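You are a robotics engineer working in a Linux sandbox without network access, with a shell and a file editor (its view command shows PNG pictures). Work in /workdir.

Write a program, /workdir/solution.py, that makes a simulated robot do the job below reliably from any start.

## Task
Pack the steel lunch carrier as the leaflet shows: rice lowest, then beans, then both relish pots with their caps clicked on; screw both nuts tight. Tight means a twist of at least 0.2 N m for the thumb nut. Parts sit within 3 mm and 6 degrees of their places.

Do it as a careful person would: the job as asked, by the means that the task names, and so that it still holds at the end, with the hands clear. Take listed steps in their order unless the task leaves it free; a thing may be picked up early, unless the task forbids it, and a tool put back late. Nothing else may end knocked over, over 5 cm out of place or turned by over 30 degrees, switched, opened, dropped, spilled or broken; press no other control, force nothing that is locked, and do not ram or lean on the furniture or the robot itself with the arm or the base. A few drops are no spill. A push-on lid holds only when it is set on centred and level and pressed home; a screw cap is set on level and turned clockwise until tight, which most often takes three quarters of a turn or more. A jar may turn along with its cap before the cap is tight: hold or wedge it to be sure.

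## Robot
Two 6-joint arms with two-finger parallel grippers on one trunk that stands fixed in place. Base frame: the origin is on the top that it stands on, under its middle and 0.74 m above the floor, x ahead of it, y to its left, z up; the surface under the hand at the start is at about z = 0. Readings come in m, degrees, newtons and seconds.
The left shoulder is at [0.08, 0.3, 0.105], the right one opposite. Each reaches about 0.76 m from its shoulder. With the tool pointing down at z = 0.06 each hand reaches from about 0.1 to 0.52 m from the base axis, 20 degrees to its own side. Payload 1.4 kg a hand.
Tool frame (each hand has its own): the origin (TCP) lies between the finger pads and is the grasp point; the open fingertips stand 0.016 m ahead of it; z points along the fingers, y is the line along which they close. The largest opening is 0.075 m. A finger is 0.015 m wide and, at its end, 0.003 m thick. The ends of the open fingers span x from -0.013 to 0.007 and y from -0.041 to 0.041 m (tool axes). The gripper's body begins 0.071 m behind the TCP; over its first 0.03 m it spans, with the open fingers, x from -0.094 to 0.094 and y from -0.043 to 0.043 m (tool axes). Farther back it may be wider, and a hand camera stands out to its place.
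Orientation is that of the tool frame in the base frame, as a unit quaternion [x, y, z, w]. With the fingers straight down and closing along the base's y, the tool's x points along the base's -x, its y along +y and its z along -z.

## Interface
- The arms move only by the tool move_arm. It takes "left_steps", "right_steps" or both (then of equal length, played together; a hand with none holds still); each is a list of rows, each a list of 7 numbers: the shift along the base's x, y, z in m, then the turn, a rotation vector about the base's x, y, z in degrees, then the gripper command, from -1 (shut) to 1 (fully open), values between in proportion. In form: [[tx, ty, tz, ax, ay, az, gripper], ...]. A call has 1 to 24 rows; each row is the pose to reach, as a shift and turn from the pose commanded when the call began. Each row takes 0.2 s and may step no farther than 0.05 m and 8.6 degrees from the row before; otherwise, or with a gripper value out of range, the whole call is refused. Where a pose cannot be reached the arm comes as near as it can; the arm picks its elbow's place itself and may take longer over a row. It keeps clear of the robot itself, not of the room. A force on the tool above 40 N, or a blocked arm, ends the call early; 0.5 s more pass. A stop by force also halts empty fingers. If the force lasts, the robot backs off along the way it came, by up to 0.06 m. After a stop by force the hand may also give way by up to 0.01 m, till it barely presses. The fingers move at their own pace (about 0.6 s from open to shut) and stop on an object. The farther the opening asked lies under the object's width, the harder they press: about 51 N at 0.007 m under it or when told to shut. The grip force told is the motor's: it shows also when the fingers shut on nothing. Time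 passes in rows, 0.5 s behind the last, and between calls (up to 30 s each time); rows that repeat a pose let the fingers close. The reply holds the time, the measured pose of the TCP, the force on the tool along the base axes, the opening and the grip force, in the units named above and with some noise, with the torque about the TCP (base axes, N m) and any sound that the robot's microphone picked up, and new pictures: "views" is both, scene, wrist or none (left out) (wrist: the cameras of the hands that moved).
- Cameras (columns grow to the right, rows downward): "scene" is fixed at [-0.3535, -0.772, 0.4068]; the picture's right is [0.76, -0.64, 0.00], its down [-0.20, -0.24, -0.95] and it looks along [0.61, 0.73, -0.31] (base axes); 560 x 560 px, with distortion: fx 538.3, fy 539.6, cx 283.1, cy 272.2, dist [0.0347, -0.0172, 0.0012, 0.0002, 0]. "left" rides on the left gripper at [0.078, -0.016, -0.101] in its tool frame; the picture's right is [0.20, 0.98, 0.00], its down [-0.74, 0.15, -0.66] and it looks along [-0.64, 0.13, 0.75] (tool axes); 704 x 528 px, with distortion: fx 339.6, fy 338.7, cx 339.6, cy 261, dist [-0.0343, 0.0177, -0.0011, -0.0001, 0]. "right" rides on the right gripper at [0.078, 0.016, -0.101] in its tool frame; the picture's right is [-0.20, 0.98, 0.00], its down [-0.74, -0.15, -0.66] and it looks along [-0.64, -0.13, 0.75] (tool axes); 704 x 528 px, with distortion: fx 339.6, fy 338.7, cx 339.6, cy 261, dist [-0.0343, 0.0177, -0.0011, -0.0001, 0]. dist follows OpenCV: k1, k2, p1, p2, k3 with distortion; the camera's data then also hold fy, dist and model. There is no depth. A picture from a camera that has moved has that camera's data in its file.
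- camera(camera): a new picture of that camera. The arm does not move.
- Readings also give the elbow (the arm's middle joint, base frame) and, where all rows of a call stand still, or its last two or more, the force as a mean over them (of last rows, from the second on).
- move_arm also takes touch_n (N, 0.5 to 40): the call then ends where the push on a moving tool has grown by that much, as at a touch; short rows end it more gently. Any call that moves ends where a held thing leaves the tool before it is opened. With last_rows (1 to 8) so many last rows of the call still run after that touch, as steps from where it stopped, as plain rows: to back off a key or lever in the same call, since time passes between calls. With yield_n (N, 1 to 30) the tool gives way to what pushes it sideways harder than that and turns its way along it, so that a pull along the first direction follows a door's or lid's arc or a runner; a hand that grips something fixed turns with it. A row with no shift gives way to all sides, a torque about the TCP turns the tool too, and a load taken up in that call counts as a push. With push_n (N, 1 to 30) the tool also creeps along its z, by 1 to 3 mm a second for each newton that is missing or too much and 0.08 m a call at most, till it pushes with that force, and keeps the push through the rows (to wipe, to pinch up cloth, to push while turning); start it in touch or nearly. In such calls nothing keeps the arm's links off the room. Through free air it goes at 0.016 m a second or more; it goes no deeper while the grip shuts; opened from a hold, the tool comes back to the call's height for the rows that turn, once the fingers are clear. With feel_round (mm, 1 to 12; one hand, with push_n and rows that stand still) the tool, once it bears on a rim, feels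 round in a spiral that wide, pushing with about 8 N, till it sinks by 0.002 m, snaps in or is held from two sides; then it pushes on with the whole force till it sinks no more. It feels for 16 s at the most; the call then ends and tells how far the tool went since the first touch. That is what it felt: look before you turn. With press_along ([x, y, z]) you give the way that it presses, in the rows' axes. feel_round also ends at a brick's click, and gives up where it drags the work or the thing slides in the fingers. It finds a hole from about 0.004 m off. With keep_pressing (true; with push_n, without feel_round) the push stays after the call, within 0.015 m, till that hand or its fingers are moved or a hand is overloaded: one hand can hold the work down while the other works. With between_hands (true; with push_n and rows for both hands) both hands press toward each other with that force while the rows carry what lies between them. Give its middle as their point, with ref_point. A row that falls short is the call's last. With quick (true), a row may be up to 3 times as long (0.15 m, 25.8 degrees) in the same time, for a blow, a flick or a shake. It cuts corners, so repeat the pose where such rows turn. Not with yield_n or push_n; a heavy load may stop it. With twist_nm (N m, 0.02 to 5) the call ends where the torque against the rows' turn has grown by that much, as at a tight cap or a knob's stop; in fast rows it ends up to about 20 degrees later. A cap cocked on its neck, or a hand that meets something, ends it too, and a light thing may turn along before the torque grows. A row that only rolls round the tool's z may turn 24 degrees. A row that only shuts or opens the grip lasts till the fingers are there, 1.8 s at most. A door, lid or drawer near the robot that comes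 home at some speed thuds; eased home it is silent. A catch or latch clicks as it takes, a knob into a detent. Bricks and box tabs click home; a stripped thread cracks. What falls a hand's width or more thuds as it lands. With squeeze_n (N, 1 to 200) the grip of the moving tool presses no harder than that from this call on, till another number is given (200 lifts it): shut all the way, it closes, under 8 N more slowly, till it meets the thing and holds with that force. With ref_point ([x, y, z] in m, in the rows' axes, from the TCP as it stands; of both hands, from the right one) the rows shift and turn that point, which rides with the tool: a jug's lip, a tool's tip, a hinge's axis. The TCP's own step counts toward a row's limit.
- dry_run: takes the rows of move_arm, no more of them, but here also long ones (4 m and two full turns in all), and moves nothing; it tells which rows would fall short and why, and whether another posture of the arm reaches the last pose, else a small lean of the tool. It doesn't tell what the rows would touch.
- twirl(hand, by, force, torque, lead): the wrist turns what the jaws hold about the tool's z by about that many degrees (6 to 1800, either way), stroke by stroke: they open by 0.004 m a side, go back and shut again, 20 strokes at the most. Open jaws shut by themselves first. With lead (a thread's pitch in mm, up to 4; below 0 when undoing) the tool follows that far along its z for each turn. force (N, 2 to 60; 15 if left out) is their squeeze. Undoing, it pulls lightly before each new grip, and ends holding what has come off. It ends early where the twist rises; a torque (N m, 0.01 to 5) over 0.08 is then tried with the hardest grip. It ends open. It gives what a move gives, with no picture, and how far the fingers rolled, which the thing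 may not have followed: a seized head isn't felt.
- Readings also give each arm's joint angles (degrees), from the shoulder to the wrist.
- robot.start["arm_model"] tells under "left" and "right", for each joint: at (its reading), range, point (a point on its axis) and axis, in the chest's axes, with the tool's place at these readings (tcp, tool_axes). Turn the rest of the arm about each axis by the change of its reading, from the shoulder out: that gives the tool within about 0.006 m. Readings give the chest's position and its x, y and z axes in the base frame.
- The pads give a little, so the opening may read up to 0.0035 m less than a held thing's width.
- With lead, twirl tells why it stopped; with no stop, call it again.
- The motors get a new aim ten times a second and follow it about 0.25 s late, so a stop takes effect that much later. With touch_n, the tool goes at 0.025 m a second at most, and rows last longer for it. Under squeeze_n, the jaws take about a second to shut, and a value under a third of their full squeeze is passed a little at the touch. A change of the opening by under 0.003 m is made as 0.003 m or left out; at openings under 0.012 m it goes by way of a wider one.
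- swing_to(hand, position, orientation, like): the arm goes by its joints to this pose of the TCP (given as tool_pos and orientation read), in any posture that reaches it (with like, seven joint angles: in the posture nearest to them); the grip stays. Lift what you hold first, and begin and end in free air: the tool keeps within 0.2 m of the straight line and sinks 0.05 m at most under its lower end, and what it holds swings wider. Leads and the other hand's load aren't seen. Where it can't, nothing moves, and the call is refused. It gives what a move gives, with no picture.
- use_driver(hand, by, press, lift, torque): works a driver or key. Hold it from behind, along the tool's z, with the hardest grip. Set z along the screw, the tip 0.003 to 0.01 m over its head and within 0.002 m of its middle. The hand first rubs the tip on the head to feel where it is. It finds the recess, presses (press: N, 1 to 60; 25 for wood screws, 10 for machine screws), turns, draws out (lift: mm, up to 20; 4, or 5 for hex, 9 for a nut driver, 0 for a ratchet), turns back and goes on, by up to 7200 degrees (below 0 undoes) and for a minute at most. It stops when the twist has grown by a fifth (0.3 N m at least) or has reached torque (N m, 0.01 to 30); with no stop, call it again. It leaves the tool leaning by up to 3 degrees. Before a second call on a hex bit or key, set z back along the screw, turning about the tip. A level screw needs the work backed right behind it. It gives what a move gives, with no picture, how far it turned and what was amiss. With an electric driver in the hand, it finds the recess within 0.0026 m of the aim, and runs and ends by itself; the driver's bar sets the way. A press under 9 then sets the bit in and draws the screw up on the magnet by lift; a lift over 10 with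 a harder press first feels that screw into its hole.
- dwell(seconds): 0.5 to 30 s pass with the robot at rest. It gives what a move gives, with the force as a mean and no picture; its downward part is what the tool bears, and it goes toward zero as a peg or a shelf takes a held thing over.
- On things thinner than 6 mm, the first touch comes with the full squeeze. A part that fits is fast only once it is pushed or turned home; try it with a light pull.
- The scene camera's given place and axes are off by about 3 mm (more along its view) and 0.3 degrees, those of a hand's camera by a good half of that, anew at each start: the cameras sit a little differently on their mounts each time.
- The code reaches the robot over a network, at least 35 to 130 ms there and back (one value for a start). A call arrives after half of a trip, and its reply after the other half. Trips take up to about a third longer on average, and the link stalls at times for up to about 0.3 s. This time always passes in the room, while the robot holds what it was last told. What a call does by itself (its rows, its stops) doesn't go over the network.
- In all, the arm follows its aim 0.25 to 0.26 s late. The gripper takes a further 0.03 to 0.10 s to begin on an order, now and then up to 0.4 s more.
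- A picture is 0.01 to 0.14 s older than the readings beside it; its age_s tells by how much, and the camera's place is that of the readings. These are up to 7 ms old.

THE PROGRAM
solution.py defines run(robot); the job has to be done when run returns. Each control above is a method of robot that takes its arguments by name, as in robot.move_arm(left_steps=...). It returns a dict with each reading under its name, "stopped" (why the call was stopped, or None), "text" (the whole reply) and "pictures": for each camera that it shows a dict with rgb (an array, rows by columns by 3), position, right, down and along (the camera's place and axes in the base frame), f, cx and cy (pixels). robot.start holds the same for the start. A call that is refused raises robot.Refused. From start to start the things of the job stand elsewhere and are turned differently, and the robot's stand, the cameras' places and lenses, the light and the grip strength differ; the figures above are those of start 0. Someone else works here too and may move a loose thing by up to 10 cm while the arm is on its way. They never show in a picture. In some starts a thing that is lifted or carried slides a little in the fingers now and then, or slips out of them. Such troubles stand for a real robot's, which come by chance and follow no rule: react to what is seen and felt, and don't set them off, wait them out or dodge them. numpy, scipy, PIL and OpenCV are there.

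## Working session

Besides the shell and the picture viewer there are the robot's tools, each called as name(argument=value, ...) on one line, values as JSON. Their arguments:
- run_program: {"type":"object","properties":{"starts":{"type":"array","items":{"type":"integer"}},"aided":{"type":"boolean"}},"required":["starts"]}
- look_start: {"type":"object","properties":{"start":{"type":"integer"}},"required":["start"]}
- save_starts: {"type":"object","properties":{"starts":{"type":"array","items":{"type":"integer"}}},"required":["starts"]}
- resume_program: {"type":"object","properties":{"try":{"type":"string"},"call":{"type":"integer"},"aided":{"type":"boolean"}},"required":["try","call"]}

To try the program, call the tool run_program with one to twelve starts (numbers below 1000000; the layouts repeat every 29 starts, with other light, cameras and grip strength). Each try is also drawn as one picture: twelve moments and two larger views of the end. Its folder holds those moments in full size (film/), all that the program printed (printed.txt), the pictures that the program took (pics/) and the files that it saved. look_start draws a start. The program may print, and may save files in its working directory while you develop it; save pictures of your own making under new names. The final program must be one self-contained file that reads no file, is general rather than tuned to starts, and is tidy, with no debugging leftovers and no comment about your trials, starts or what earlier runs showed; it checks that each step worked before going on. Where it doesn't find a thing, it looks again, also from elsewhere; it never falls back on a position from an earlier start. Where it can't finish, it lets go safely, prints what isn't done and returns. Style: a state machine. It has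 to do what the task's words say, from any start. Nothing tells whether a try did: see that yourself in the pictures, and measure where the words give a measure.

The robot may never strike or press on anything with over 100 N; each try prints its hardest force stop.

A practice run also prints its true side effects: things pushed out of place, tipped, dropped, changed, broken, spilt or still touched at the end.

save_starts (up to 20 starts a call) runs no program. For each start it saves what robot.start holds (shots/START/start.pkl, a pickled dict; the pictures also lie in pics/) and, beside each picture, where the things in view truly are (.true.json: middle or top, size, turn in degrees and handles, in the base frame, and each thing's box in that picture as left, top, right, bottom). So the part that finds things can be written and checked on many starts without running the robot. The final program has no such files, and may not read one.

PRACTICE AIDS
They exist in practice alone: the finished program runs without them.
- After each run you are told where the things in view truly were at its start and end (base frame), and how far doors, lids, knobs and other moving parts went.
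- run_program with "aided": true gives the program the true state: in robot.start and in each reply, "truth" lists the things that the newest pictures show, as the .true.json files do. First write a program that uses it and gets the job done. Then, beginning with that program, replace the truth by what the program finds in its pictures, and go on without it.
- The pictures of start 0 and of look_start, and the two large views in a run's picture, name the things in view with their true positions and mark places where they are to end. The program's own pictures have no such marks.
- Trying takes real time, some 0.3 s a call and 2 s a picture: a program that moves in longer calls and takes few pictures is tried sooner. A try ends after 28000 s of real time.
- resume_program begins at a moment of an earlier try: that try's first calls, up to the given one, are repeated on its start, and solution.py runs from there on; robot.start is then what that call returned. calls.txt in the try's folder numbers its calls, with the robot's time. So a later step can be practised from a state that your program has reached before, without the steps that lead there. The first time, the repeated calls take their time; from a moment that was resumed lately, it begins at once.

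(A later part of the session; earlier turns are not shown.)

```bash
cd /workdir/dev; cat src/i_packer.py
```

```text
# ---------------------------------------------------------------- the job

@dataclass(eq=False)
class Step:
    """One part to pack, at a spot on what an earlier step packed (or on the frame).

    It begins to fit in at the height entry above its spot, with the points given by tips,
    and is brought there at the height over. A step that tightens names the step that set its nut on.
    """

    name: str
    side: str
    part: Part
    spot: tuple
    entry: float = 0.0
    over: float = 0.0
    on: "Step" = None
    tips: tuple = ((0, 0, 0),)
    tightens: "Step" = None
    thing: Thing = None
    done: bool = False


def leaflet():
    """The steps in the leaflet's order. One nut alone would lever the bar up, so both are run down before either is tightened."""
    def tin(part, level):
        z = PLATE_TOP + level * TIER
        return Step(part.name, "left", part, (0, 0, z), ROD_TOP - EAR_BOTTOM - z, ROD_TOP + 15 - z,
                    tips=[(side * ROD_X, 0, EAR_BOTTOM) for side in SIDES])

    def lid(step):
        return Step(f"lid of the {step.name}", "left", LID, (0, 0, LID_SEAT), 9, max(ROD_TOP + 15 - step.spot[2] - LID_SEAT, 30), step)

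    rice, beans, relish = (tin(part, level) for level, part in enumerate(TINS))
    places = dict(zip(("left", "right"), SIDES))
    pots = [Step(f"{name} relish pot", "right", POT, (side * SEAT_X, 0, SEAT_TOP), 3, 55, relish) for name, side in places.items()]
    caps = [Step(f"cap of the {pot.name}", "right", CAP, (0, 0, CAP_SEAT), 7, 38, pot) for pot in pots]
    bar = Step(BAR.name, "right", BAR, (0, 0, BAR_SEAT), ROD_TOP - BAR_SEAT, 33, tips=[(side * ROD_X, 0, 0) for side in SIDES])
    nuts = [Step(f"{name} thumb nut", "right", NUT, (side * ROD_X, 0, THREAD_START), 7, 21) for name, side in places.items()]
    twists = [Step(f"{word} of the {nut.name}", "right", NUT, (*nut.spot[:2], NUT_SEAT), tightens=nut)
              for word in ("tightening", "second tightening") for nut in nuts[::-1]]
    cutlery = [Step(part.name, "right", part, (side * SOCKET_X, SOCKET_Y, PLATE_TOP), SOCKET_TOP - PLATE_TOP, 70)
               for part, side in zip(CUTLERY, SIDES)]
    return [rice, lid(rice), beans, lid(beans), relish, *pots, *caps, lid(relish), bar, *nuts, *twists, *cutlery]


class Packer(Hands):
    """The state machine: each state does its part, checks it, and returns the next state."""

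    RESTS = {"left": ((250, 290, 170), -10, 10), "right": ((240, -330, 195), -10, 15)}
    MOST_TROUBLES = 20
    SIDESTEPS = [(0, 0, 0)] * 2 + [rotation(Z * angle * DEG) @ X * 1.6 for angle in (0, 120, 240, 180, 300, 60)]
    NUT_GAP, NUDGE, HOLD_DOWN, TIGHT = 1.0, 4.0, 10.0, 0.35

    def __init__(self, robot):
        super().__init__(robot)
        self.robot, self.steps, self.step, self.arm = robot, leaflet(), None, self.right
        self.hand = self.origin = self.aside = self.spot = self.arc = None
        self.troubles, self.jams, self.failed, self.idle_twists = 0, 0, [], []

    def run(self, state):
        while state:
            say('>', state.__name__, self.robot.n)  #D
            try:
                state = state()
            except (Trouble, self.robot.Refused) as trouble:
                state = self.recover(trouble, state)

    def recover(self, trouble, state):
        """The state that mends a trouble."""
        print(f"{self.step.name if self.step else 'survey'}: {trouble}")
        say('TROUBLE', trouble, self.robot.n)  #D
        self.troubles += 1
        if state in (self.give_up, self.finish):
            return self.finish if state == self.give_up else self.report
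        if self.troubles > self.MOST_TROUBLES or state == self.look_round:
            return self.give_up
        if state == self.seek:
            return self.look_round
        if self.step is None:
            return self.survey_all
        mends = {Lost: self.seek, Strayed: self.seek_stray, CarrierLost: self.seek_carrier, Stuck: self.back_off}
        if type(trouble) in mends:
            return mends[type(trouble)]
        if state in (self.pick, self.grasp_nut) and not self.arm.load:
            self.failed.append(self.step.thing.pose @ self.hand)
        return self.start_over

    # ---- helpers

    @property
    def base(self):
        return self.step.on.thing if self.step.on else self.frame

    @property
    def seat(self):
        """The pose at which the step's thing is to end."""
        return self.base.pose @ self.spot

    def goal(self, height=0.0):
        """The hand's pose with the load this high above its seat; after a jam, a little to one side."""
        sidestep = self.SIDESTEPS[self.jams % len(self.SIDESTEPS)]
        return shifted(self.seat, Z * height + sidestep) @ inverse(self.arm.hold)

    def misses(self, height):
        return self.arm.miss(self.goal(height), place(self.arm.hold, self.step.tips))

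    def near_seat(self, *but):
        """The obstacles round the step's seat."""
        return self.obstacles(*but, {CAP: self.base, NUT: self.frame}.get(self.step.part))

    def at_seat(self, thing, within=12):
        return norm((thing.at - self.seat[:3, 3])[:2]) < within

    def sits(self, thing):
        error = between(self.seat, thing.pose)
        return self.at_seat(thing, 3) and error[2] < 3 and norm(error[3:]) < 6 * DEG

    def rest(self, arm):
        self.go(arm, arm.leaned(hand_pose(*self.RESTS[arm.side])))

    def see_packed(self):
        """Whether the step's thing shows at or just above its seat."""
        thing, fits = self.step.thing, []
        last = thing.pose
        thing.pose, thing.outline = self.seat, thing.part.outline
        view = self.see_carrier(self.arm, self.base)
        seated, astray = (leeway(0.7, 1, 1, 3), leeway(1, 4, 4, 4)) if thing.part in (NUT, *CUTLERY) else (leeway(1.5, 1, 1, 0.3), leeway(4, 4, 4, 4))
        for height, spread, bonus in ((0, seated, 0.12), (0, astray, 0), (6, astray, 0)):
            thing.expect(raised(self.seat, height), spread)
            quality = fit_alone(view, thing, self.NEARING[1:])
            fits.append(((quality + bonus) * (bonus > 0 or thing.at[2] > self.seat[2, 3] - 1.5), thing.pose))
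        quality, thing.pose = max(fits, key=lambda option: option[0])
        say('  PLACED', self.step.name, [round(float(q), 2) for q, _ in fits], between(self.seat, thing.pose) * D6, truth(self, thing)); drawn(view, [thing], f'q{self.robot.n}')  #D
        if quality < 0.4:
            thing.pose = last
        return quality >= 0.4

    # ---- states: the survey and the choice of a step

    def survey_all(self):
        self.forget(self.troubles)
        self.survey_board()
        self.survey_frame(self.left)
        self.rest(self.left)
        self.go(self.right, self.right.leaned(hand_pose((380, -290, 190), 0, 15)))
        self.survey_tray()
        self.survey_frame(self.right)
        return self.next_step

    def next_step(self):
        checkpoint(self)  #D
        step = next((step for step in self.steps if not step.done), None)
        if step is None:
            return self.finish
        say('=====', step.name)  #D
        self.step, self.spot = step, pose(step.spot)
        self.troubles, self.jams, self.failed = 0, 0, []
        if step.tightens:
            step.thing = step.tightens.thing
        return self.start_over

    def start_over(self):
        """Get the step's arm ready with an empty hand, and the other one out of its way."""
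        arm = getattr(self, self.step.side)
        if arm is not self.arm:
            self.rest(self.arm)
        self.arm = arm
        if arm.load:
            return self.release if self.at_seat(arm.load) and self.misses(0)[:, 2].mean() < 4 else self.put_back
        return self.grasp_nut if self.step.part is NUT and self.step.thing in self.packed else self.choose

    # ---- states: taking a thing

    def choose(self):
        """Choose the thing and the grip; a thing that cannot be gripped well where it stands is moved first."""
        step, arm = self.step, self.arm
        things = [step.thing] if step.thing else [t for t in self.things if t.part is step.part and t not in self.packed]
        hands = suited_hands(arm, step.part, self.seat, self.near_seat(*things), (0, min(step.entry + 15, step.over)))
        nearest_first = sorted(things, key=lambda thing: norm(thing.at - arm.chain.foot))
        ways = [(things, hands)] + [([thing], spare_hands(step.part)) for thing in nearest_first if hands and step.part not in CUTLERY]
        for least, (choice, poses) in itertools.product((2.5, -2), ways):
            grasp = first_grasp(arm, choice, poses, self.obstacles, self.failed, least)
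            if grasp:
                self.aside = None if poses is hands else self.free_spot(arm, grasp[0], (grasp[1], hands[0]))
                step.thing, self.hand = grasp
                return self.pick
        self.failed.clear()
        raise Trouble(f"the {step.name} cannot be gripped")

    def pick(self):
        arm, thing, grip = self.arm, self.step.thing, GRIPS[self.step.part]
        arm.opening = grip.opening
        self.go(arm, arm.eased(raised(thing.pose @ self.hand, 30)))
        self.see_loose(arm, thing)
        self.take(arm, thing, self.hand)
        if self.at_seat(thing):
            self.lift(arm, raised(arm.pose, max(self.seat[2, 3] + self.step.entry + 12 - thing.at[2], 10)))
        else:
            self.origin = thing.pose
            self.lift(arm, drawn_up(arm, thing.part, arm.pose @ arm.hold, inverse(arm.hold), grip.lift))
        return self.carry if self.aside is None else self.put_aside

    def put_aside(self):
        self.stand(self.arm, self.aside, self.hand)
        return self.choose

    def put_back(self):
        """Stand the load where it was taken, to grip it anew."""
        arm = self.arm
        if self.at_seat(arm.load):
            self.rise()
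        rating, spot = turns(arm, arm.load.part, self.origin, self.hand, self.obstacles(arm.load))[0]
        self.stand(arm, spot if rating > 0 or arm.load.part in CUTLERY else self.free_spot(arm, arm.load, [self.hand]), self.hand)
        return self.choose

    # ---- states: setting it in

    def carry(self):
        """Bring the load over its seat, turned the way that suits the arm best."""
        step, arm = self.step, self.arm
        seat, hand, obstacles = self.base.pose @ pose(step.spot), inverse(arm.hold), self.near_seat(step.thing)
        if step.part is NUT:
            self.arc = widest_arc(arm, seat[:3, 3] + Z * (NUT_SEAT - THREAD_START), hand, obstacles)
            rating, seat = 0, upright(seat[:3, 3], self.arc[0])
        else:
            rating, seat = turns(arm, step.part, seat, hand, obstacles, (0, min(step.entry + 15, step.over)))[0]
        say('  carry', rating)  #D
        if rating < -3:
            raise Trouble(f"the {step.name} has slid in the fingers")
        self.spot = inverse(self.base.pose) @ seat
        self.go(arm, arm.leaned(self.goal(step.over)))
        self.see_carrier(arm, self.base)
        return self.line_up

    def line_up(self):
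        """Take a second look where that shows more, and settle just above where the load fits in."""
        step, arm = self.step, self.arm
        if step.part is BAR:
            above = self.goal(step.over)
            arm.move(above, arm.leaned(shifted(above, 22 * above[:3, 1] * -np.sign(arm.chain.mount[1, 3]) + 20 * np.cross(Z, above[:3, 1]))), step=15)
            self.see_carrier(arm, self.base)
            arm.move(self.goal(step.over - 3), step=12)
        elif step.part in (*TINS, LID):
            arm.move(self.goal(step.entry + 12), step=15)
            self.see_carrier(arm, self.base)
        arm.move(self.goal(step.entry + 4), step=12)
        arm.settle(self.goal(step.entry + 4), 0.6, place(arm.hold, step.tips), 8)
        say('  set', self.misses(step.entry + 4).ravel())  #D
        if norm(self.misses(step.entry + 4)).max() > 3.5:
            raise Stuck(f"something is in the way of the {step.name}")
        return self.lower

    def lower(self):
        """Let the load down and press it lightly home; the arm's lag tells where it stands on something."""
        step, arm = self.step, self.arm
        arm.heard = ""
        stages = [(step.entry - 12, 3), (step.entry - 32, 6), (8, 12)]
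        for height, pace in [stage for stage in stages if 4 < stage[0] <= step.entry - 12]:
            arm.move(self.goal(height), step=pace, touching=True)
            say('  down', height, self.misses(height).ravel(), force(arm))  #D
            if self.misses(height)[:, 2].mean() > 6:
                raise Stuck(f"the {step.name} does not go in")
        arm.move(self.goal(-2), step=3, touching=True)
        for push in (4, 8):
            if self.misses(0)[:, 2].mean() > 2:
                say('  push', self.misses(0).ravel(), force(arm))  #D
                arm.press(-Z * push, place(arm.hold, Z * 8))
        say('  down 0', self.misses(0).ravel(), force(arm))  #D
        if self.misses(0)[:, 2].mean() > 3.5:
            raise Stuck(f"the {step.name} does not go home")
        return {CAP: self.press_cap, NUT: self.run_nut_down}.get(step.part, self.release)

    def rise(self):
        """Draw the load straight up out of its seat."""
        arm = self.arm
        arm.force = Z * GRIPS[self.step.part].weight
        arm.move(raised(arm.pose, max(self.step.entry + 10 - self.misses(0)[:, 2].mean(), 5)), step=8, touching=True)

    def back_off(self):
        self.rise()
        self.jams += 1
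        return {2: self.seek_carrier, 0: self.put_back}.get(self.jams % len(self.SIDESTEPS), self.carry)

    def press_cap(self):
        """Press the cap harder and harder until it snaps on."""
        arm = self.arm
        arm.grip(0, squeeze_n=45)
        for push in range(12, 40, 3):
            pressed = arm.press(-Z * push, place(arm.hold, Z * 8))
            say('  press', push, self.misses(0).ravel(), force(arm), arm.width)  #D
            if "snap" in arm.heard or not pressed:
                break
        arm.relax()
        return self.release

    def release(self):
        self.let_go(self.arm)
        if self.step.part in (POT, CAP):
            self.arm.move(self.arm.leaned(raised(self.arm.pose, self.step.over - 20), 1), step=15)
        return self.inspect

    def inspect(self):
        """See that the thing sits in its seat; one that does not is taken up again."""
        step, arm, thing = self.step, self.arm, self.step.thing
        shows = self.see_packed()
        if not (shows and self.sits(thing)):
            self.go(arm, arm.leaned(turned_about(thing.at, Z * 25 * DEG * np.sign(arm.q[5] * arm.chain.axes[0, 2])) @ raised(arm.pose, 15)))
            if not (self.see_packed() or shows):
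                raise Lost(f"the {step.part.name} does not show in its place")
        if step.part is NUT and thing not in self.packed:
            self.packed.append(thing)
        if step.part is CAP and "snap" not in arm.heard:
            raise Trouble(f"the {step.name} has not clicked")
        if step.part is not CAP and not self.sits(thing):
            raise Trouble(f"the {step.part.name} does not sit in its place")
        play = (thing.at - self.seat[:3, 3]) * vec(1, 1, 0) * (step.part in (LID, POT))
        thing.pose = shifted(self.base.pose @ pose(self.spot[:3, 3]), play)
        if thing not in self.packed:
            self.packed.append(thing)
        step.done = True
        return self.next_step

    # ---- states: the nuts

    def grasp_nut(self):
        """Grip a nut that is on its rod, at the beginning of a stroke."""
        arm, nut = self.arm, self.step.thing
        self.hand = GRIPS[NUT].hands()[len(self.failed) % len(GRIPS[NUT].pitches)]
        self.arc = widest_arc(arm, place(self.frame.pose, (*self.step.spot[:2], NUT_SEAT)), self.hand, self.near_seat(nut))
        arm.opening = GRIPS[NUT].opening
        self.go(arm, arm.leaned(raised(upright(nut.at, self.arc[0]) @ self.hand, 25)))
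        view = self.see_carrier(arm, self.frame)
        nut.expect(upright(nut.at, self.arc[0]), leeway(1, 0.5, 0.05, 0.05))
        quality = fit_alone(view, nut, self.NEARING[2:])
        say('  nut', quality, between(nut.expected, nut.pose) * D6, self.arc)  #D
        if quality < 0.8 * NUT.least:
            raise CarrierLost("the nut does not show on its rod")
        self.take(arm, nut, self.hand)
        return self.tighten_nut if self.step.tightens else self.run_nut_down

    def stroke(self, axis, first, last, pace, **options):
        """Swing the hand round a nut's axis, by pace degrees a row; tells whether it ran without a stop by twist."""
        yaws = np.linspace(first, last, int(np.ceil(abs(last - first) / pace)) + 1)[1:]
        hands = [upright(axis, yaw) @ inverse(self.arm.hold) for yaw in (*yaws, last)]
        ran = self.arm.move(*hands, touching=not self.arm.opening, **options)
        if not ran and "torque" not in (self.arm.reply["stopped"] or ""):
            raise Trouble("the hand was stopped while it turned the nut")
        return ran

    def grip_anew(self, axis, yaw, squeeze):
        self.arm.grip(GRIPS[NUT].opening)
        self.stroke(axis, yaw, self.arc[0], 5.5)
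        self.arm.grip(0, squeeze_n=squeeze)

    def run_nut_down(self):
        """Press the nut into its thread, and turn it down to just above the bar."""
        arm, (first, last) = self.arm, self.arc
        start = min(self.step.thing.at[2] - self.frame.at[2], THREAD_START)
        axis = np.r_[(arm.pose @ arm.hold)[:2, 3], self.frame.at[2] + start]
        degrees = max(start - NUT_SEAT - self.NUT_GAP, 0.1) / THREAD_LEAD * 360
        count = int(np.ceil(degrees / (first - last)))
        last = first - degrees / count
        say('  run down', self.arc, start, count)  #D
        self.spot = pose((*self.step.spot[:2], NUT_SEAT + self.NUT_GAP))
        for number in range(count):
            if number:
                self.grip_anew(axis, last, GRIPS[NUT].squeeze)
            arm.force = -Z * 3 * (number < 2)
            ran = self.stroke(axis, first, last, 5.5, twist_nm=0.2)
            say('   stroke', number, between(upright(axis, last), arm.pose @ arm.hold) * D6, arm.twist, arm.width) if number % 5 == 0 or not ran else 0  #D
            if not ran:
                break
            self.idle_twists.append(arm.twist)
            if arm.force.any():
                arm.relax()
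            axis[2] -= THREAD_LEAD * (first - last) / 360
        return self.release

    def tighten_nut(self):
        """Turn the nut by small steps until it bears the twist beyond the arm's own friction; a push keeps the carrier from turning along."""
        arm, (first, last) = self.arm, self.arc
        axis = np.r_[(arm.pose @ arm.hold)[:2, 3], self.step.thing.at[2]]
        friction = np.clip(np.median(self.idle_twists or [0]), 0.04, 0.2)
        yaws = np.arange(first, last - 1, -self.NUDGE)
        arm.grip(0, squeeze_n=200)
        for _ in range(int(4 * 360 / (first - last))):
            arm.press(-Z * self.HOLD_DOWN, place(arm.hold, Z * 8))
            for yaw, onward in zip(yaws, yaws[1:]):
                axis[2] = max(axis[2] - THREAD_LEAD * self.NUDGE / 360, self.seat[2, 3])
                ran = self.stroke(axis, yaw, onward, 3, twist_nm=self.TIGHT + 0.1)
                say('   twist', _, yaw, ran, between(upright(axis, onward), arm.pose @ arm.hold) * D6, arm.twist, force(arm))  #D
                if not ran or arm.twist - friction > self.TIGHT:
                    return self.release
            arm.relax()
            self.grip_anew(axis, yaws[-1], 200)
        raise Trouble("the nut does not get tight")

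    # ---- states: mending and ending

    def seek(self):
        """The step's thing was moved or has left the fingers; near its seat it may have fallen into it."""
        arm, thing = self.arm, self.step.thing
        thing.outline = thing.part.outline
        if arm.load:
            thing.pose, arm.load, arm.force = arm.pose @ arm.hold, None, np.zeros(3)
            arm.grip(GRIPS[thing.part].opening)
            arm.move(arm.leaned(raised(arm.pose, 25), 1), step=10)
        if self.at_seat(thing, 60):
            self.go(arm, arm.leaned(self.goal(self.step.over + 15)))
            if self.see_packed():
                return self.inspect
        return self.look_round

    def look_round(self):
        self.find(self.arm, self.step.thing)
        return self.start_over

    def seek_stray(self):
        self.find(self.arm, self.strays[-1])
        return self.start_over

    def seek_carrier(self):
        self.find_carrier(self.arm)
        if self.arm.load:
            return self.carry
        if self.step.thing and self.step.thing not in self.packed:
            self.step.thing.pose = self.seat
        return self.start_over

    def give_up(self):
        """Set down what is in the hand."""
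        if self.arm.load:
            if self.step.thing in self.packed or self.at_seat(self.arm.load) and self.misses(0)[:, 2].mean() < self.step.entry:
                self.let_go(self.arm)
            else:
                self.put_back()
        return self.finish

    def finish(self):
        self.rest(self.arm)
        return self.report

    def report(self):
        missing = [step.name for step in self.steps if not step.done]
        print("Not done: " + ", ".join(missing) if missing else "The lunch carrier is packed.")
        say('END', missing)  #D
```

```bash
cd /workdir/dev; cat src/c_vision.py src/e_survey.py
```

```text
# ---------------------------------------------------------------- pictures

class View:
    """One picture of a hand camera, with the arm's joints when it was taken."""

    def __init__(self, picture, chain, q, width):
        rgb = picture["rgb"].astype(np.float32)
        self.image = cv2.GaussianBlur(rgb / max(np.percentile(rgb, 90), 30.0), (0, 0), 0.8).astype(np.float32)
        self.focal = vec(picture["f"], picture.get("fy", picture["f"]))
        self.middle = vec(picture["cx"], picture["cy"])
        self.dist = vec(*picture.get("dist", np.zeros(5)))
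        self.chain, self.q, self.width = chain, q, width
        self.slack, self.anchor, self.spread = np.zeros(6), np.zeros(6), VIEW_SLACK
        self.blockers = []
        self.update()
        self.clear = np.zeros(rgb.shape[:2], np.uint8)
        self.clear[5:-5, 5:-5] = 1

    def update(self):
        self.pose = nudged(self.chain.camera_pose(self.q), self.slack)
        self.eye = self.pose[:3, 3]

    @property
    def tool(self):
        return self.pose @ inverse(self.chain.camera_on_tool)

    def project(self, points):
        local = (points - self.eye) @ self.pose[:3, :3]
        depth = np.maximum(local[..., 2], 1.0)
        x, y = local[..., 0] / depth, local[..., 1] / depth
        k1, k2, p1, p2, _ = self.dist
        r2 = np.minimum(x * x + y * y, 4.0)
        gain = 1 + r2 * (k1 + r2 * k2)
        return np.stack([x * gain + 2 * p1 * x * y + p2 * (r2 + 2 * x * x),
                         y * gain + 2 * p2 * x * y + p1 * (r2 + 2 * y * y)], -1) * self.focal + self.middle

    def hide(self, corners, margin=5):
        """Disregard what lies behind the convex body with these corners."""
        hull = cv2.convexHull(np.clip(self.project(corners), -5000, 5000).astype(np.int32))
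        cv2.fillConvexPoly(self.clear, hull, 0)
        cv2.polylines(self.clear, [hull], True, 0, 2 * margin)

    def hide_hand(self):
        for corners in hand_bodies(self.width):
            self.hide(place(self.tool, corners))
        return self

    def lookup(self, table, pixels):
        rows, columns = self.clear.shape
        return table[np.clip(pixels[..., 1] + 0.5, 0, rows - 1).astype(int),
                     np.clip(pixels[..., 0] + 0.5, 0, columns - 1).astype(int)]

    def unblocked(self, points):
        hidden = np.zeros(len(points), bool)
        for thing in self.blockers:
            hidden |= thing.hides(self.eye, points)
        return ~hidden

    def trace(self, outline, T, shifts=0.0):
        """An outline's points at pose T, their pixels, the outward normals there, and which are in sight."""
        points = place(T, outline[:, 0:3]) + shifts
        ray = points - self.eye
        outward = np.cross(ray, outline[:, 3:6] @ T[:3, :3].T)
        gap, swell = norm(outward), outline[:, 12]
        bulge = swell / np.sqrt(np.maximum(1 - (swell / (gap + 1e-9)) ** 2, 0.1))
        outward = unit(outward)
        points = points + outward * bulge[..., None]
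        pixels = self.project(points)
        along = unit(self.project(points + outline[:, 3:6] @ T[:3, :3].T * 0.1) - pixels)
        normals = along[..., ::-1] * vec(-1, 1)
        facing = outline[:, 6:9] @ T[:3, :3].T
        seen = (self.lookup(self.clear, pixels) > 0) & ((facing * ray).sum(-1) <= -swell * norm(facing))
        return points, pixels, normals, seen & (gap > 0.15 * norm(ray))

    def measure(self, outline, T, reach):
        """Seek each edge within reach pixels: the points, how far outward the edges lie, their normals and weights."""
        points, pixels, normals, seen = self.trace(outline, T)
        seen &= self.unblocked(points)
        points, pixels, normals, tone = points[seen], pixels[seen], normals[seen], outline[seen, 9:12]
        if not len(points):
            return points, np.zeros(0), normals, np.zeros(0)
        steps = np.arange(-reach - 1.5, reach + 1.6, 0.5)
        profile = 0
        for aside in (-1.2, 0, 1.2):
            where = (pixels + aside * normals[:, ::-1] * vec(1, -1))[:, None] + normals[:, None] * steps[:, None]
            profile = profile + cv2.remap(self.image, where.astype(np.float32), None, cv2.INTER_LINEAR,
                                          borderMode=cv2.BORDER_REPLICATE) / 3
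        steps, strength = steps[2:-2], toned(profile[:, :-4] - profile[:, 4:], tone[:, None])
        left, middle, right = strength[:, :-2], strength[:, 1:-1], strength[:, 2:]
        merit = middle * (middle > left) * (middle >= right) * np.exp(-(steps[1:-1] / reach) ** 2)
        best = (np.arange(len(points)), merit.argmax(1))
        left, middle, right = left[best], middle[best], right[best]
        offsets = steps[1:-1][best[1]] + np.clip((right - left) / (4 * np.maximum(2 * middle - left - right, 1e-6)), -1, 1)
        return points, offsets, normals, np.clip((middle - 0.02) / 0.06, 0, 1) * (merit[best] > 0)


def toned(difference, tone):
    """How well a colour step from outside to inside agrees with a tone; without a tone any step counts."""
    return np.where(norm(tone) > 0, (difference * tone).sum(-1), norm(difference))


# ---------------------------------------------------------------- finding and fitting things

def leeway(aside, up, tilt, turn):
    return vec(aside, aside, up, tilt * DEG, tilt * DEG, turn * DEG)


STANDING = leeway(100, 0.3, 0.1, 10)
VIEW_SLACK = leeway(0.25, 0.25, 0.08, 0.08)


class Thing:
    """A part at a pose; spread tells how far a fit may shift it from the expected pose, and turn it about its pivot."""

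    def __init__(self, part, T, spread=STANDING):
        self.part, self.outline = part, part.outline
        self.expect(T, spread)

    def expect(self, T, spread, pivot=(0, 0, 0)):
        self.pose, self.expected, self.spread, self.pivot = T, T, spread, pose(pivot)

    @property
    def strain(self):
        return between(self.expected @ self.pivot, self.pose @ self.pivot)

    @property
    def at(self):
        return self.pose[:3, 3]

    def hides(self, eye, points):
        """Which points it keeps from the eye; into a hollow body the eye sees from above."""
        radius, height = self.part.radius, self.part.height
        eye, points = (place(inverse(self.pose), p) for p in (eye, points))
        rays = points - eye
        top, bottom = ((z - eye[2]) / (rays[:, 2] + 1e-9) for z in (height, 0))
        enters, leaves = np.clip(np.sort([top, bottom], axis=0), 0, 1)
        nearest = np.clip(-rays[:, :2] @ eye[:2] / (norm(rays[:, :2]) ** 2 + 1e-9), enters, leaves)
        through = (leaves > enters) & (norm(eye[:2] + nearest[:, None] * rays[:, :2]) < radius)
        inside = (norm(points[:, :2]) < 0.9 * radius) & (points[:, 2] > 0) & (norm(eye[:2] + top[:, None] * rays[:, :2]) < radius)
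        hidden = through & ~(inside & self.part.hollow)
        for middle, half in self.part.screens:
            enters, leaves = np.sort([(vec(*middle) + side * vec(*half) - eye) / (rays + 1e-9) for side in SIDES], axis=0)
            hidden |= np.maximum(enters.max(1), 0) < np.minimum(leaves.min(1), 1)
        return hidden


def match(views, outline, T, shifts, blur):
    """For each shift of pose T: how much of the outline shows within blur mm in the pictures, from -1 to 1."""
    total = count = 0
    for view in views:
        points, pixels, normals, seen = view.trace(outline, T, shifts[:, None])
        across = normals * (blur * view.focal[0] / norm(points - view.eye))[..., None]
        inside, outside = (view.lookup(view.image, pixels + side * across) for side in SIDES)
        step = toned(inside - outside, outline[:, 9:12]) / (0.05 + 0.03 * (inside + outside).sum(-1))
        total, count = total + (np.clip(step, -1, 1) * seen).sum(1), count + seen.sum(1)
    return total / np.maximum(count, 0.5 * len(outline))


def search(views, outline, around, reach, pitch, yaws=(0,), apart=20, most=1):
    """The best poses, level with the pose around and within reach of it, each with its match."""
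    xs, ys = (np.arange(-(r // pitch), r // pitch + 1) * pitch for r in np.broadcast_to(reach, 2))
    shifts = np.array([(x, y, 0.0) for x in xs for y in ys])
    poses = [nudged(around, vec(0, 0, 0, 0, 0, yaw * DEG)) for yaw in yaws]
    blocks = np.array_split(shifts, 1 + len(shifts) * len(outline) // 100000)
    scores = np.array([np.concatenate([match(views, outline, T, block, 0.7 * pitch) for block in blocks]) for T in poses])
    found = []
    while len(found) < most and scores.max() > 0:
        turn, shift = np.unravel_index(scores.argmax(), scores.shape)
        found.append((shifted(poses[turn], shifts[shift]), scores[turn, shift]))
        scores[:, norm(shifts - shifts[shift]) < apart] = 0
    return found


def edge_terms(view, thing, reach):
    """Edge offsets in pixels, their weights, and how nudging the thing and the camera moves the outline."""
    points, offsets, normals, weights = view.measure(thing.outline, thing.pose, reach)
    pixels = view.project(points)
    slope = np.stack([((view.project(points + 0.1 * axis) - pixels) * normals).sum(-1) for axis in np.eye(3)], -1) / 0.1
    pivot = (thing.pose @ thing.pivot)[:3, 3]
    return offsets, weights, np.c_[slope, np.cross(points - pivot, slope), -slope, -np.cross(points - view.eye, slope)]


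def adjust(sightings, reaches=(6, 4, 3, 2, 2), chains=()):
    """Fit the things of all (view, thing) pairs to their edges, and with them these arms' calibration."""
    views = list(dict.fromkeys(view for view, _ in sightings))
    things = list(dict.fromkeys(thing for _, thing in sightings))
    owners = views + things + list(chains)
    spreads = [owner.spread for owner in views + things] + [chain.SPREAD for chain in chains]
    ends = np.cumsum([len(spread) for spread in spreads])
    slots = {owner: np.arange(end - len(spread), end) for owner, spread, end in zip(owners, spreads, ends)}
    stiffness = np.concatenate(spreads) ** -2.0
    for reach in reaches:
        strain = np.concatenate([view.slack - view.anchor for view in views] + [thing.strain for thing in things]
                                + [chain.calibration for chain in chains])
        mounts = {view: view.chain.camera_jacobian(view.q) for view in views if view.chain in chains}
        terms = []
        for view, thing in sightings:
            offsets, weights, J = edge_terms(view, thing, reach)
            index = np.r_[slots[thing], slots[view]]
            if view in mounts:
                J, index = np.c_[J, J[:, 6:] @ mounts[view]], np.r_[index, slots[view.chain]]
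            terms.append((offsets, weights, J, index))
        step = np.zeros(len(strain))
        for scale in reach * vec(1, 0.5, 0.25, 0.2):
            H, g = np.diag(stiffness), -stiffness * strain
            for offsets, weights, J, index in terms:
                weighted = J.T * weights / (1 + ((offsets - J @ step[index]) / scale) ** 2) ** 2
                H[np.ix_(index, index)] += weighted @ J
                g[index] += weighted @ offsets
            step = np.linalg.solve(H, g)
        for chain in chains:
            chain.calibration = chain.calibration + step[slots[chain]]
        for thing in things:
            thing.pose = nudged(thing.pose @ thing.pivot, step[slots[thing]]) @ inverse(thing.pivot)
        for view in views:
            view.slack = view.slack + step[slots[view]]
            view.update()


def fit(views, thing, reaches=(6, 4, 3, 2, 2)):
    adjust([(view, thing) for view in views], reaches)
    return support(views, thing)


def tally(views, thing):
    """How many samples of a thing's outline lie on edges, and how many are in sight."""
    hits = [weights * (np.abs(offsets) < 1) for _, offsets, _, weights in
            (view.measure(thing.outline, thing.pose, 3) for view in views)]
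    return sum(map(np.sum, hits)), sum(map(len, hits))


def support(views, thing):
    """The share of a thing's outline in sight that lies on edges."""
    hits, count = tally(views, thing)
    return hits / max(count, 0.3 * len(thing.outline))


def find_mount(view):
    """Set a chain's camera mount from where the open fingers show in its picture."""
    chain = view.chain
    outline = finger_outline(view.width, np.sign(chain.mount[1, 3]))
    fingers = Thing(Part("fingers", outline), view.tool, leeway(3, 3, 0.25, 0.25))
    if fit([view], fingers, (16, 12, 8, 5, 3, 2)) > 0.5:
        chain.mount = inverse(fingers.pose) @ view.pose
    view.slack = np.zeros(6)
    view.update()


def fit_alone(view, thing, reaches):
    """Fit a thing to a view whose own pose is settled."""
    settled = copy.copy(view)
    settled.anchor, settled.spread = view.slack, VIEW_SLACK / 100
    return fit([settled], thing, reaches)


# ---------------------------------------------------------------- spotting things and calibrating on them

def thinned(outline, count):
    return outline[::max(1, len(outline) // count)]


def spot(views, part, around, reach, most=1, turn=16):
    """Standing things of this part within reach and turn of the pose around, the best supported first."""
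    if part in TINS:
        rims = search(views, RIM[::3], around, reach, 3, apart=30, most=most + 4)
        guesses = [guess for T, _ in rims for guess in search(views, join(RIM[::4], EARS), T, 2, 2, np.arange(-87, 90, 3))]
    else:
        yaws = np.arange(-turn, turn + 1, 4) if part.period else (0,)
        guesses = search(views, thinned(part.outline, 60), around, reach, 3, yaws, most=most + 2)
    found = {}
    for T, _ in guesses:
        thing = Thing(part, T)
        quality = fit(views, thing, (8, 6, 4, 3, 2, 2))
        if quality > part.least and all(norm(thing.at - other.at) > 18 or quality > found[other] for other in found):
            found = {other: q for other, q in found.items() if norm(thing.at - other.at) > 18} | {thing: quality}
    return sorted(found, key=found.get, reverse=True)[:most]


def sifted(views, things, stock):
    """The things that all pictures support best: no two at one place, and no more of a part than its stock."""
    kept, quality = [], {thing: support(views, thing) for thing in things}
    for thing in sorted(things, key=quality.get, reverse=True):
        wanted = sum(other.part is thing.part for other in kept) < stock[thing.part]
        if wanted and quality[thing] > 0.6 * thing.part.least and all(norm(thing.at - other.at) > 20 for other in kept):
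            kept.append(thing)
    return kept


def tin_likeness(views, tin):
    """How much a tin looks like the rice, bean and relish tin, by its filling and by its band."""
    band = ring(50.2, 13, ANY, 60, NEAR)
    filling = place(tin.pose, join(*[ring(radius, 33, ANY, radius) for radius in (10, 20, 30)])[:, :3])
    inside, outside = [np.ones((1, 3))], [np.ones((1, 3))]
    for view in views:
        points, pixels, _, seen = view.trace(band, tin.pose)
        seen &= (unit(view.eye - points) * (band[:, 6:9] @ tin.pose[:3, :3].T)).sum(-1) > 0.2
        outside.append(view.lookup(view.image, pixels[seen & view.unblocked(points)]))
        pixels = view.project(filling[~tin.hides(view.eye, filling)])
        inside.append(view.lookup(view.image, pixels[view.lookup(view.clear, pixels) > 0]))
    red = np.median(unit(np.vstack(inside)) @ (X - Y))
    blue = np.median(unit(np.vstack(outside)) @ (Z - X))
    return dict(zip(TINS, (0.0, red - 0.22, blue - 0.1)))


def first_sight(view, part, around, reach, most):
    """Things of this part in an uncalibrated arm's picture; the wrist's offset is tried out, then fitted."""
    chain, trials = view.chain, []
    for offset in (0, -3, 3, -6, 6, -9, 9):
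        chain.calibration = np.eye(18)[3] * offset * DEG
        view.update()
        found = search([view], thinned(part.outline, 50), around, reach, 3.5, apart=40, most=most)
        trials.append((sum(score for _, score in found), chain.calibration, found))
    _, chain.calibration, found = max(trials, key=lambda trial: trial[0])
    view.update()
    things = [Thing(part, T) for T, score in found if score > 0.5 * found[0][1]]
    calibrate([view], things, (12, 10, 8, 6, 4, 3, 2), 0)
    return [thing for thing in things if support([view], thing) > part.least]


def line_up(view, things):
    """Shift a new view so that the known things fall on their images."""
    shifts = np.array([(x, y, 0.0) for x in range(-21, 22, 3) for y in range(-21, 22, 3)])
    scores = sum(match([view], thinned(thing.outline, 60), thing.pose, shifts, 2.5) for thing in things)
    if np.max(scores) > 0.4:
        view.slack[:3] -= shifts[np.argmax(scores)]
        view.update()


def calibrate(views, things, reaches=(3, 2, 2), least=0.45):
    """Fit the arms' calibration and the things to all pictures in which these show where they are thought to be."""
    sightings = [(view, thing) for view in views for thing in things if support([view], thing) >= least]
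    if sightings:
        adjust(sightings, reaches, list(dict.fromkeys(view.chain for view, _ in sightings)))
    for view in views:
        view.update()
```

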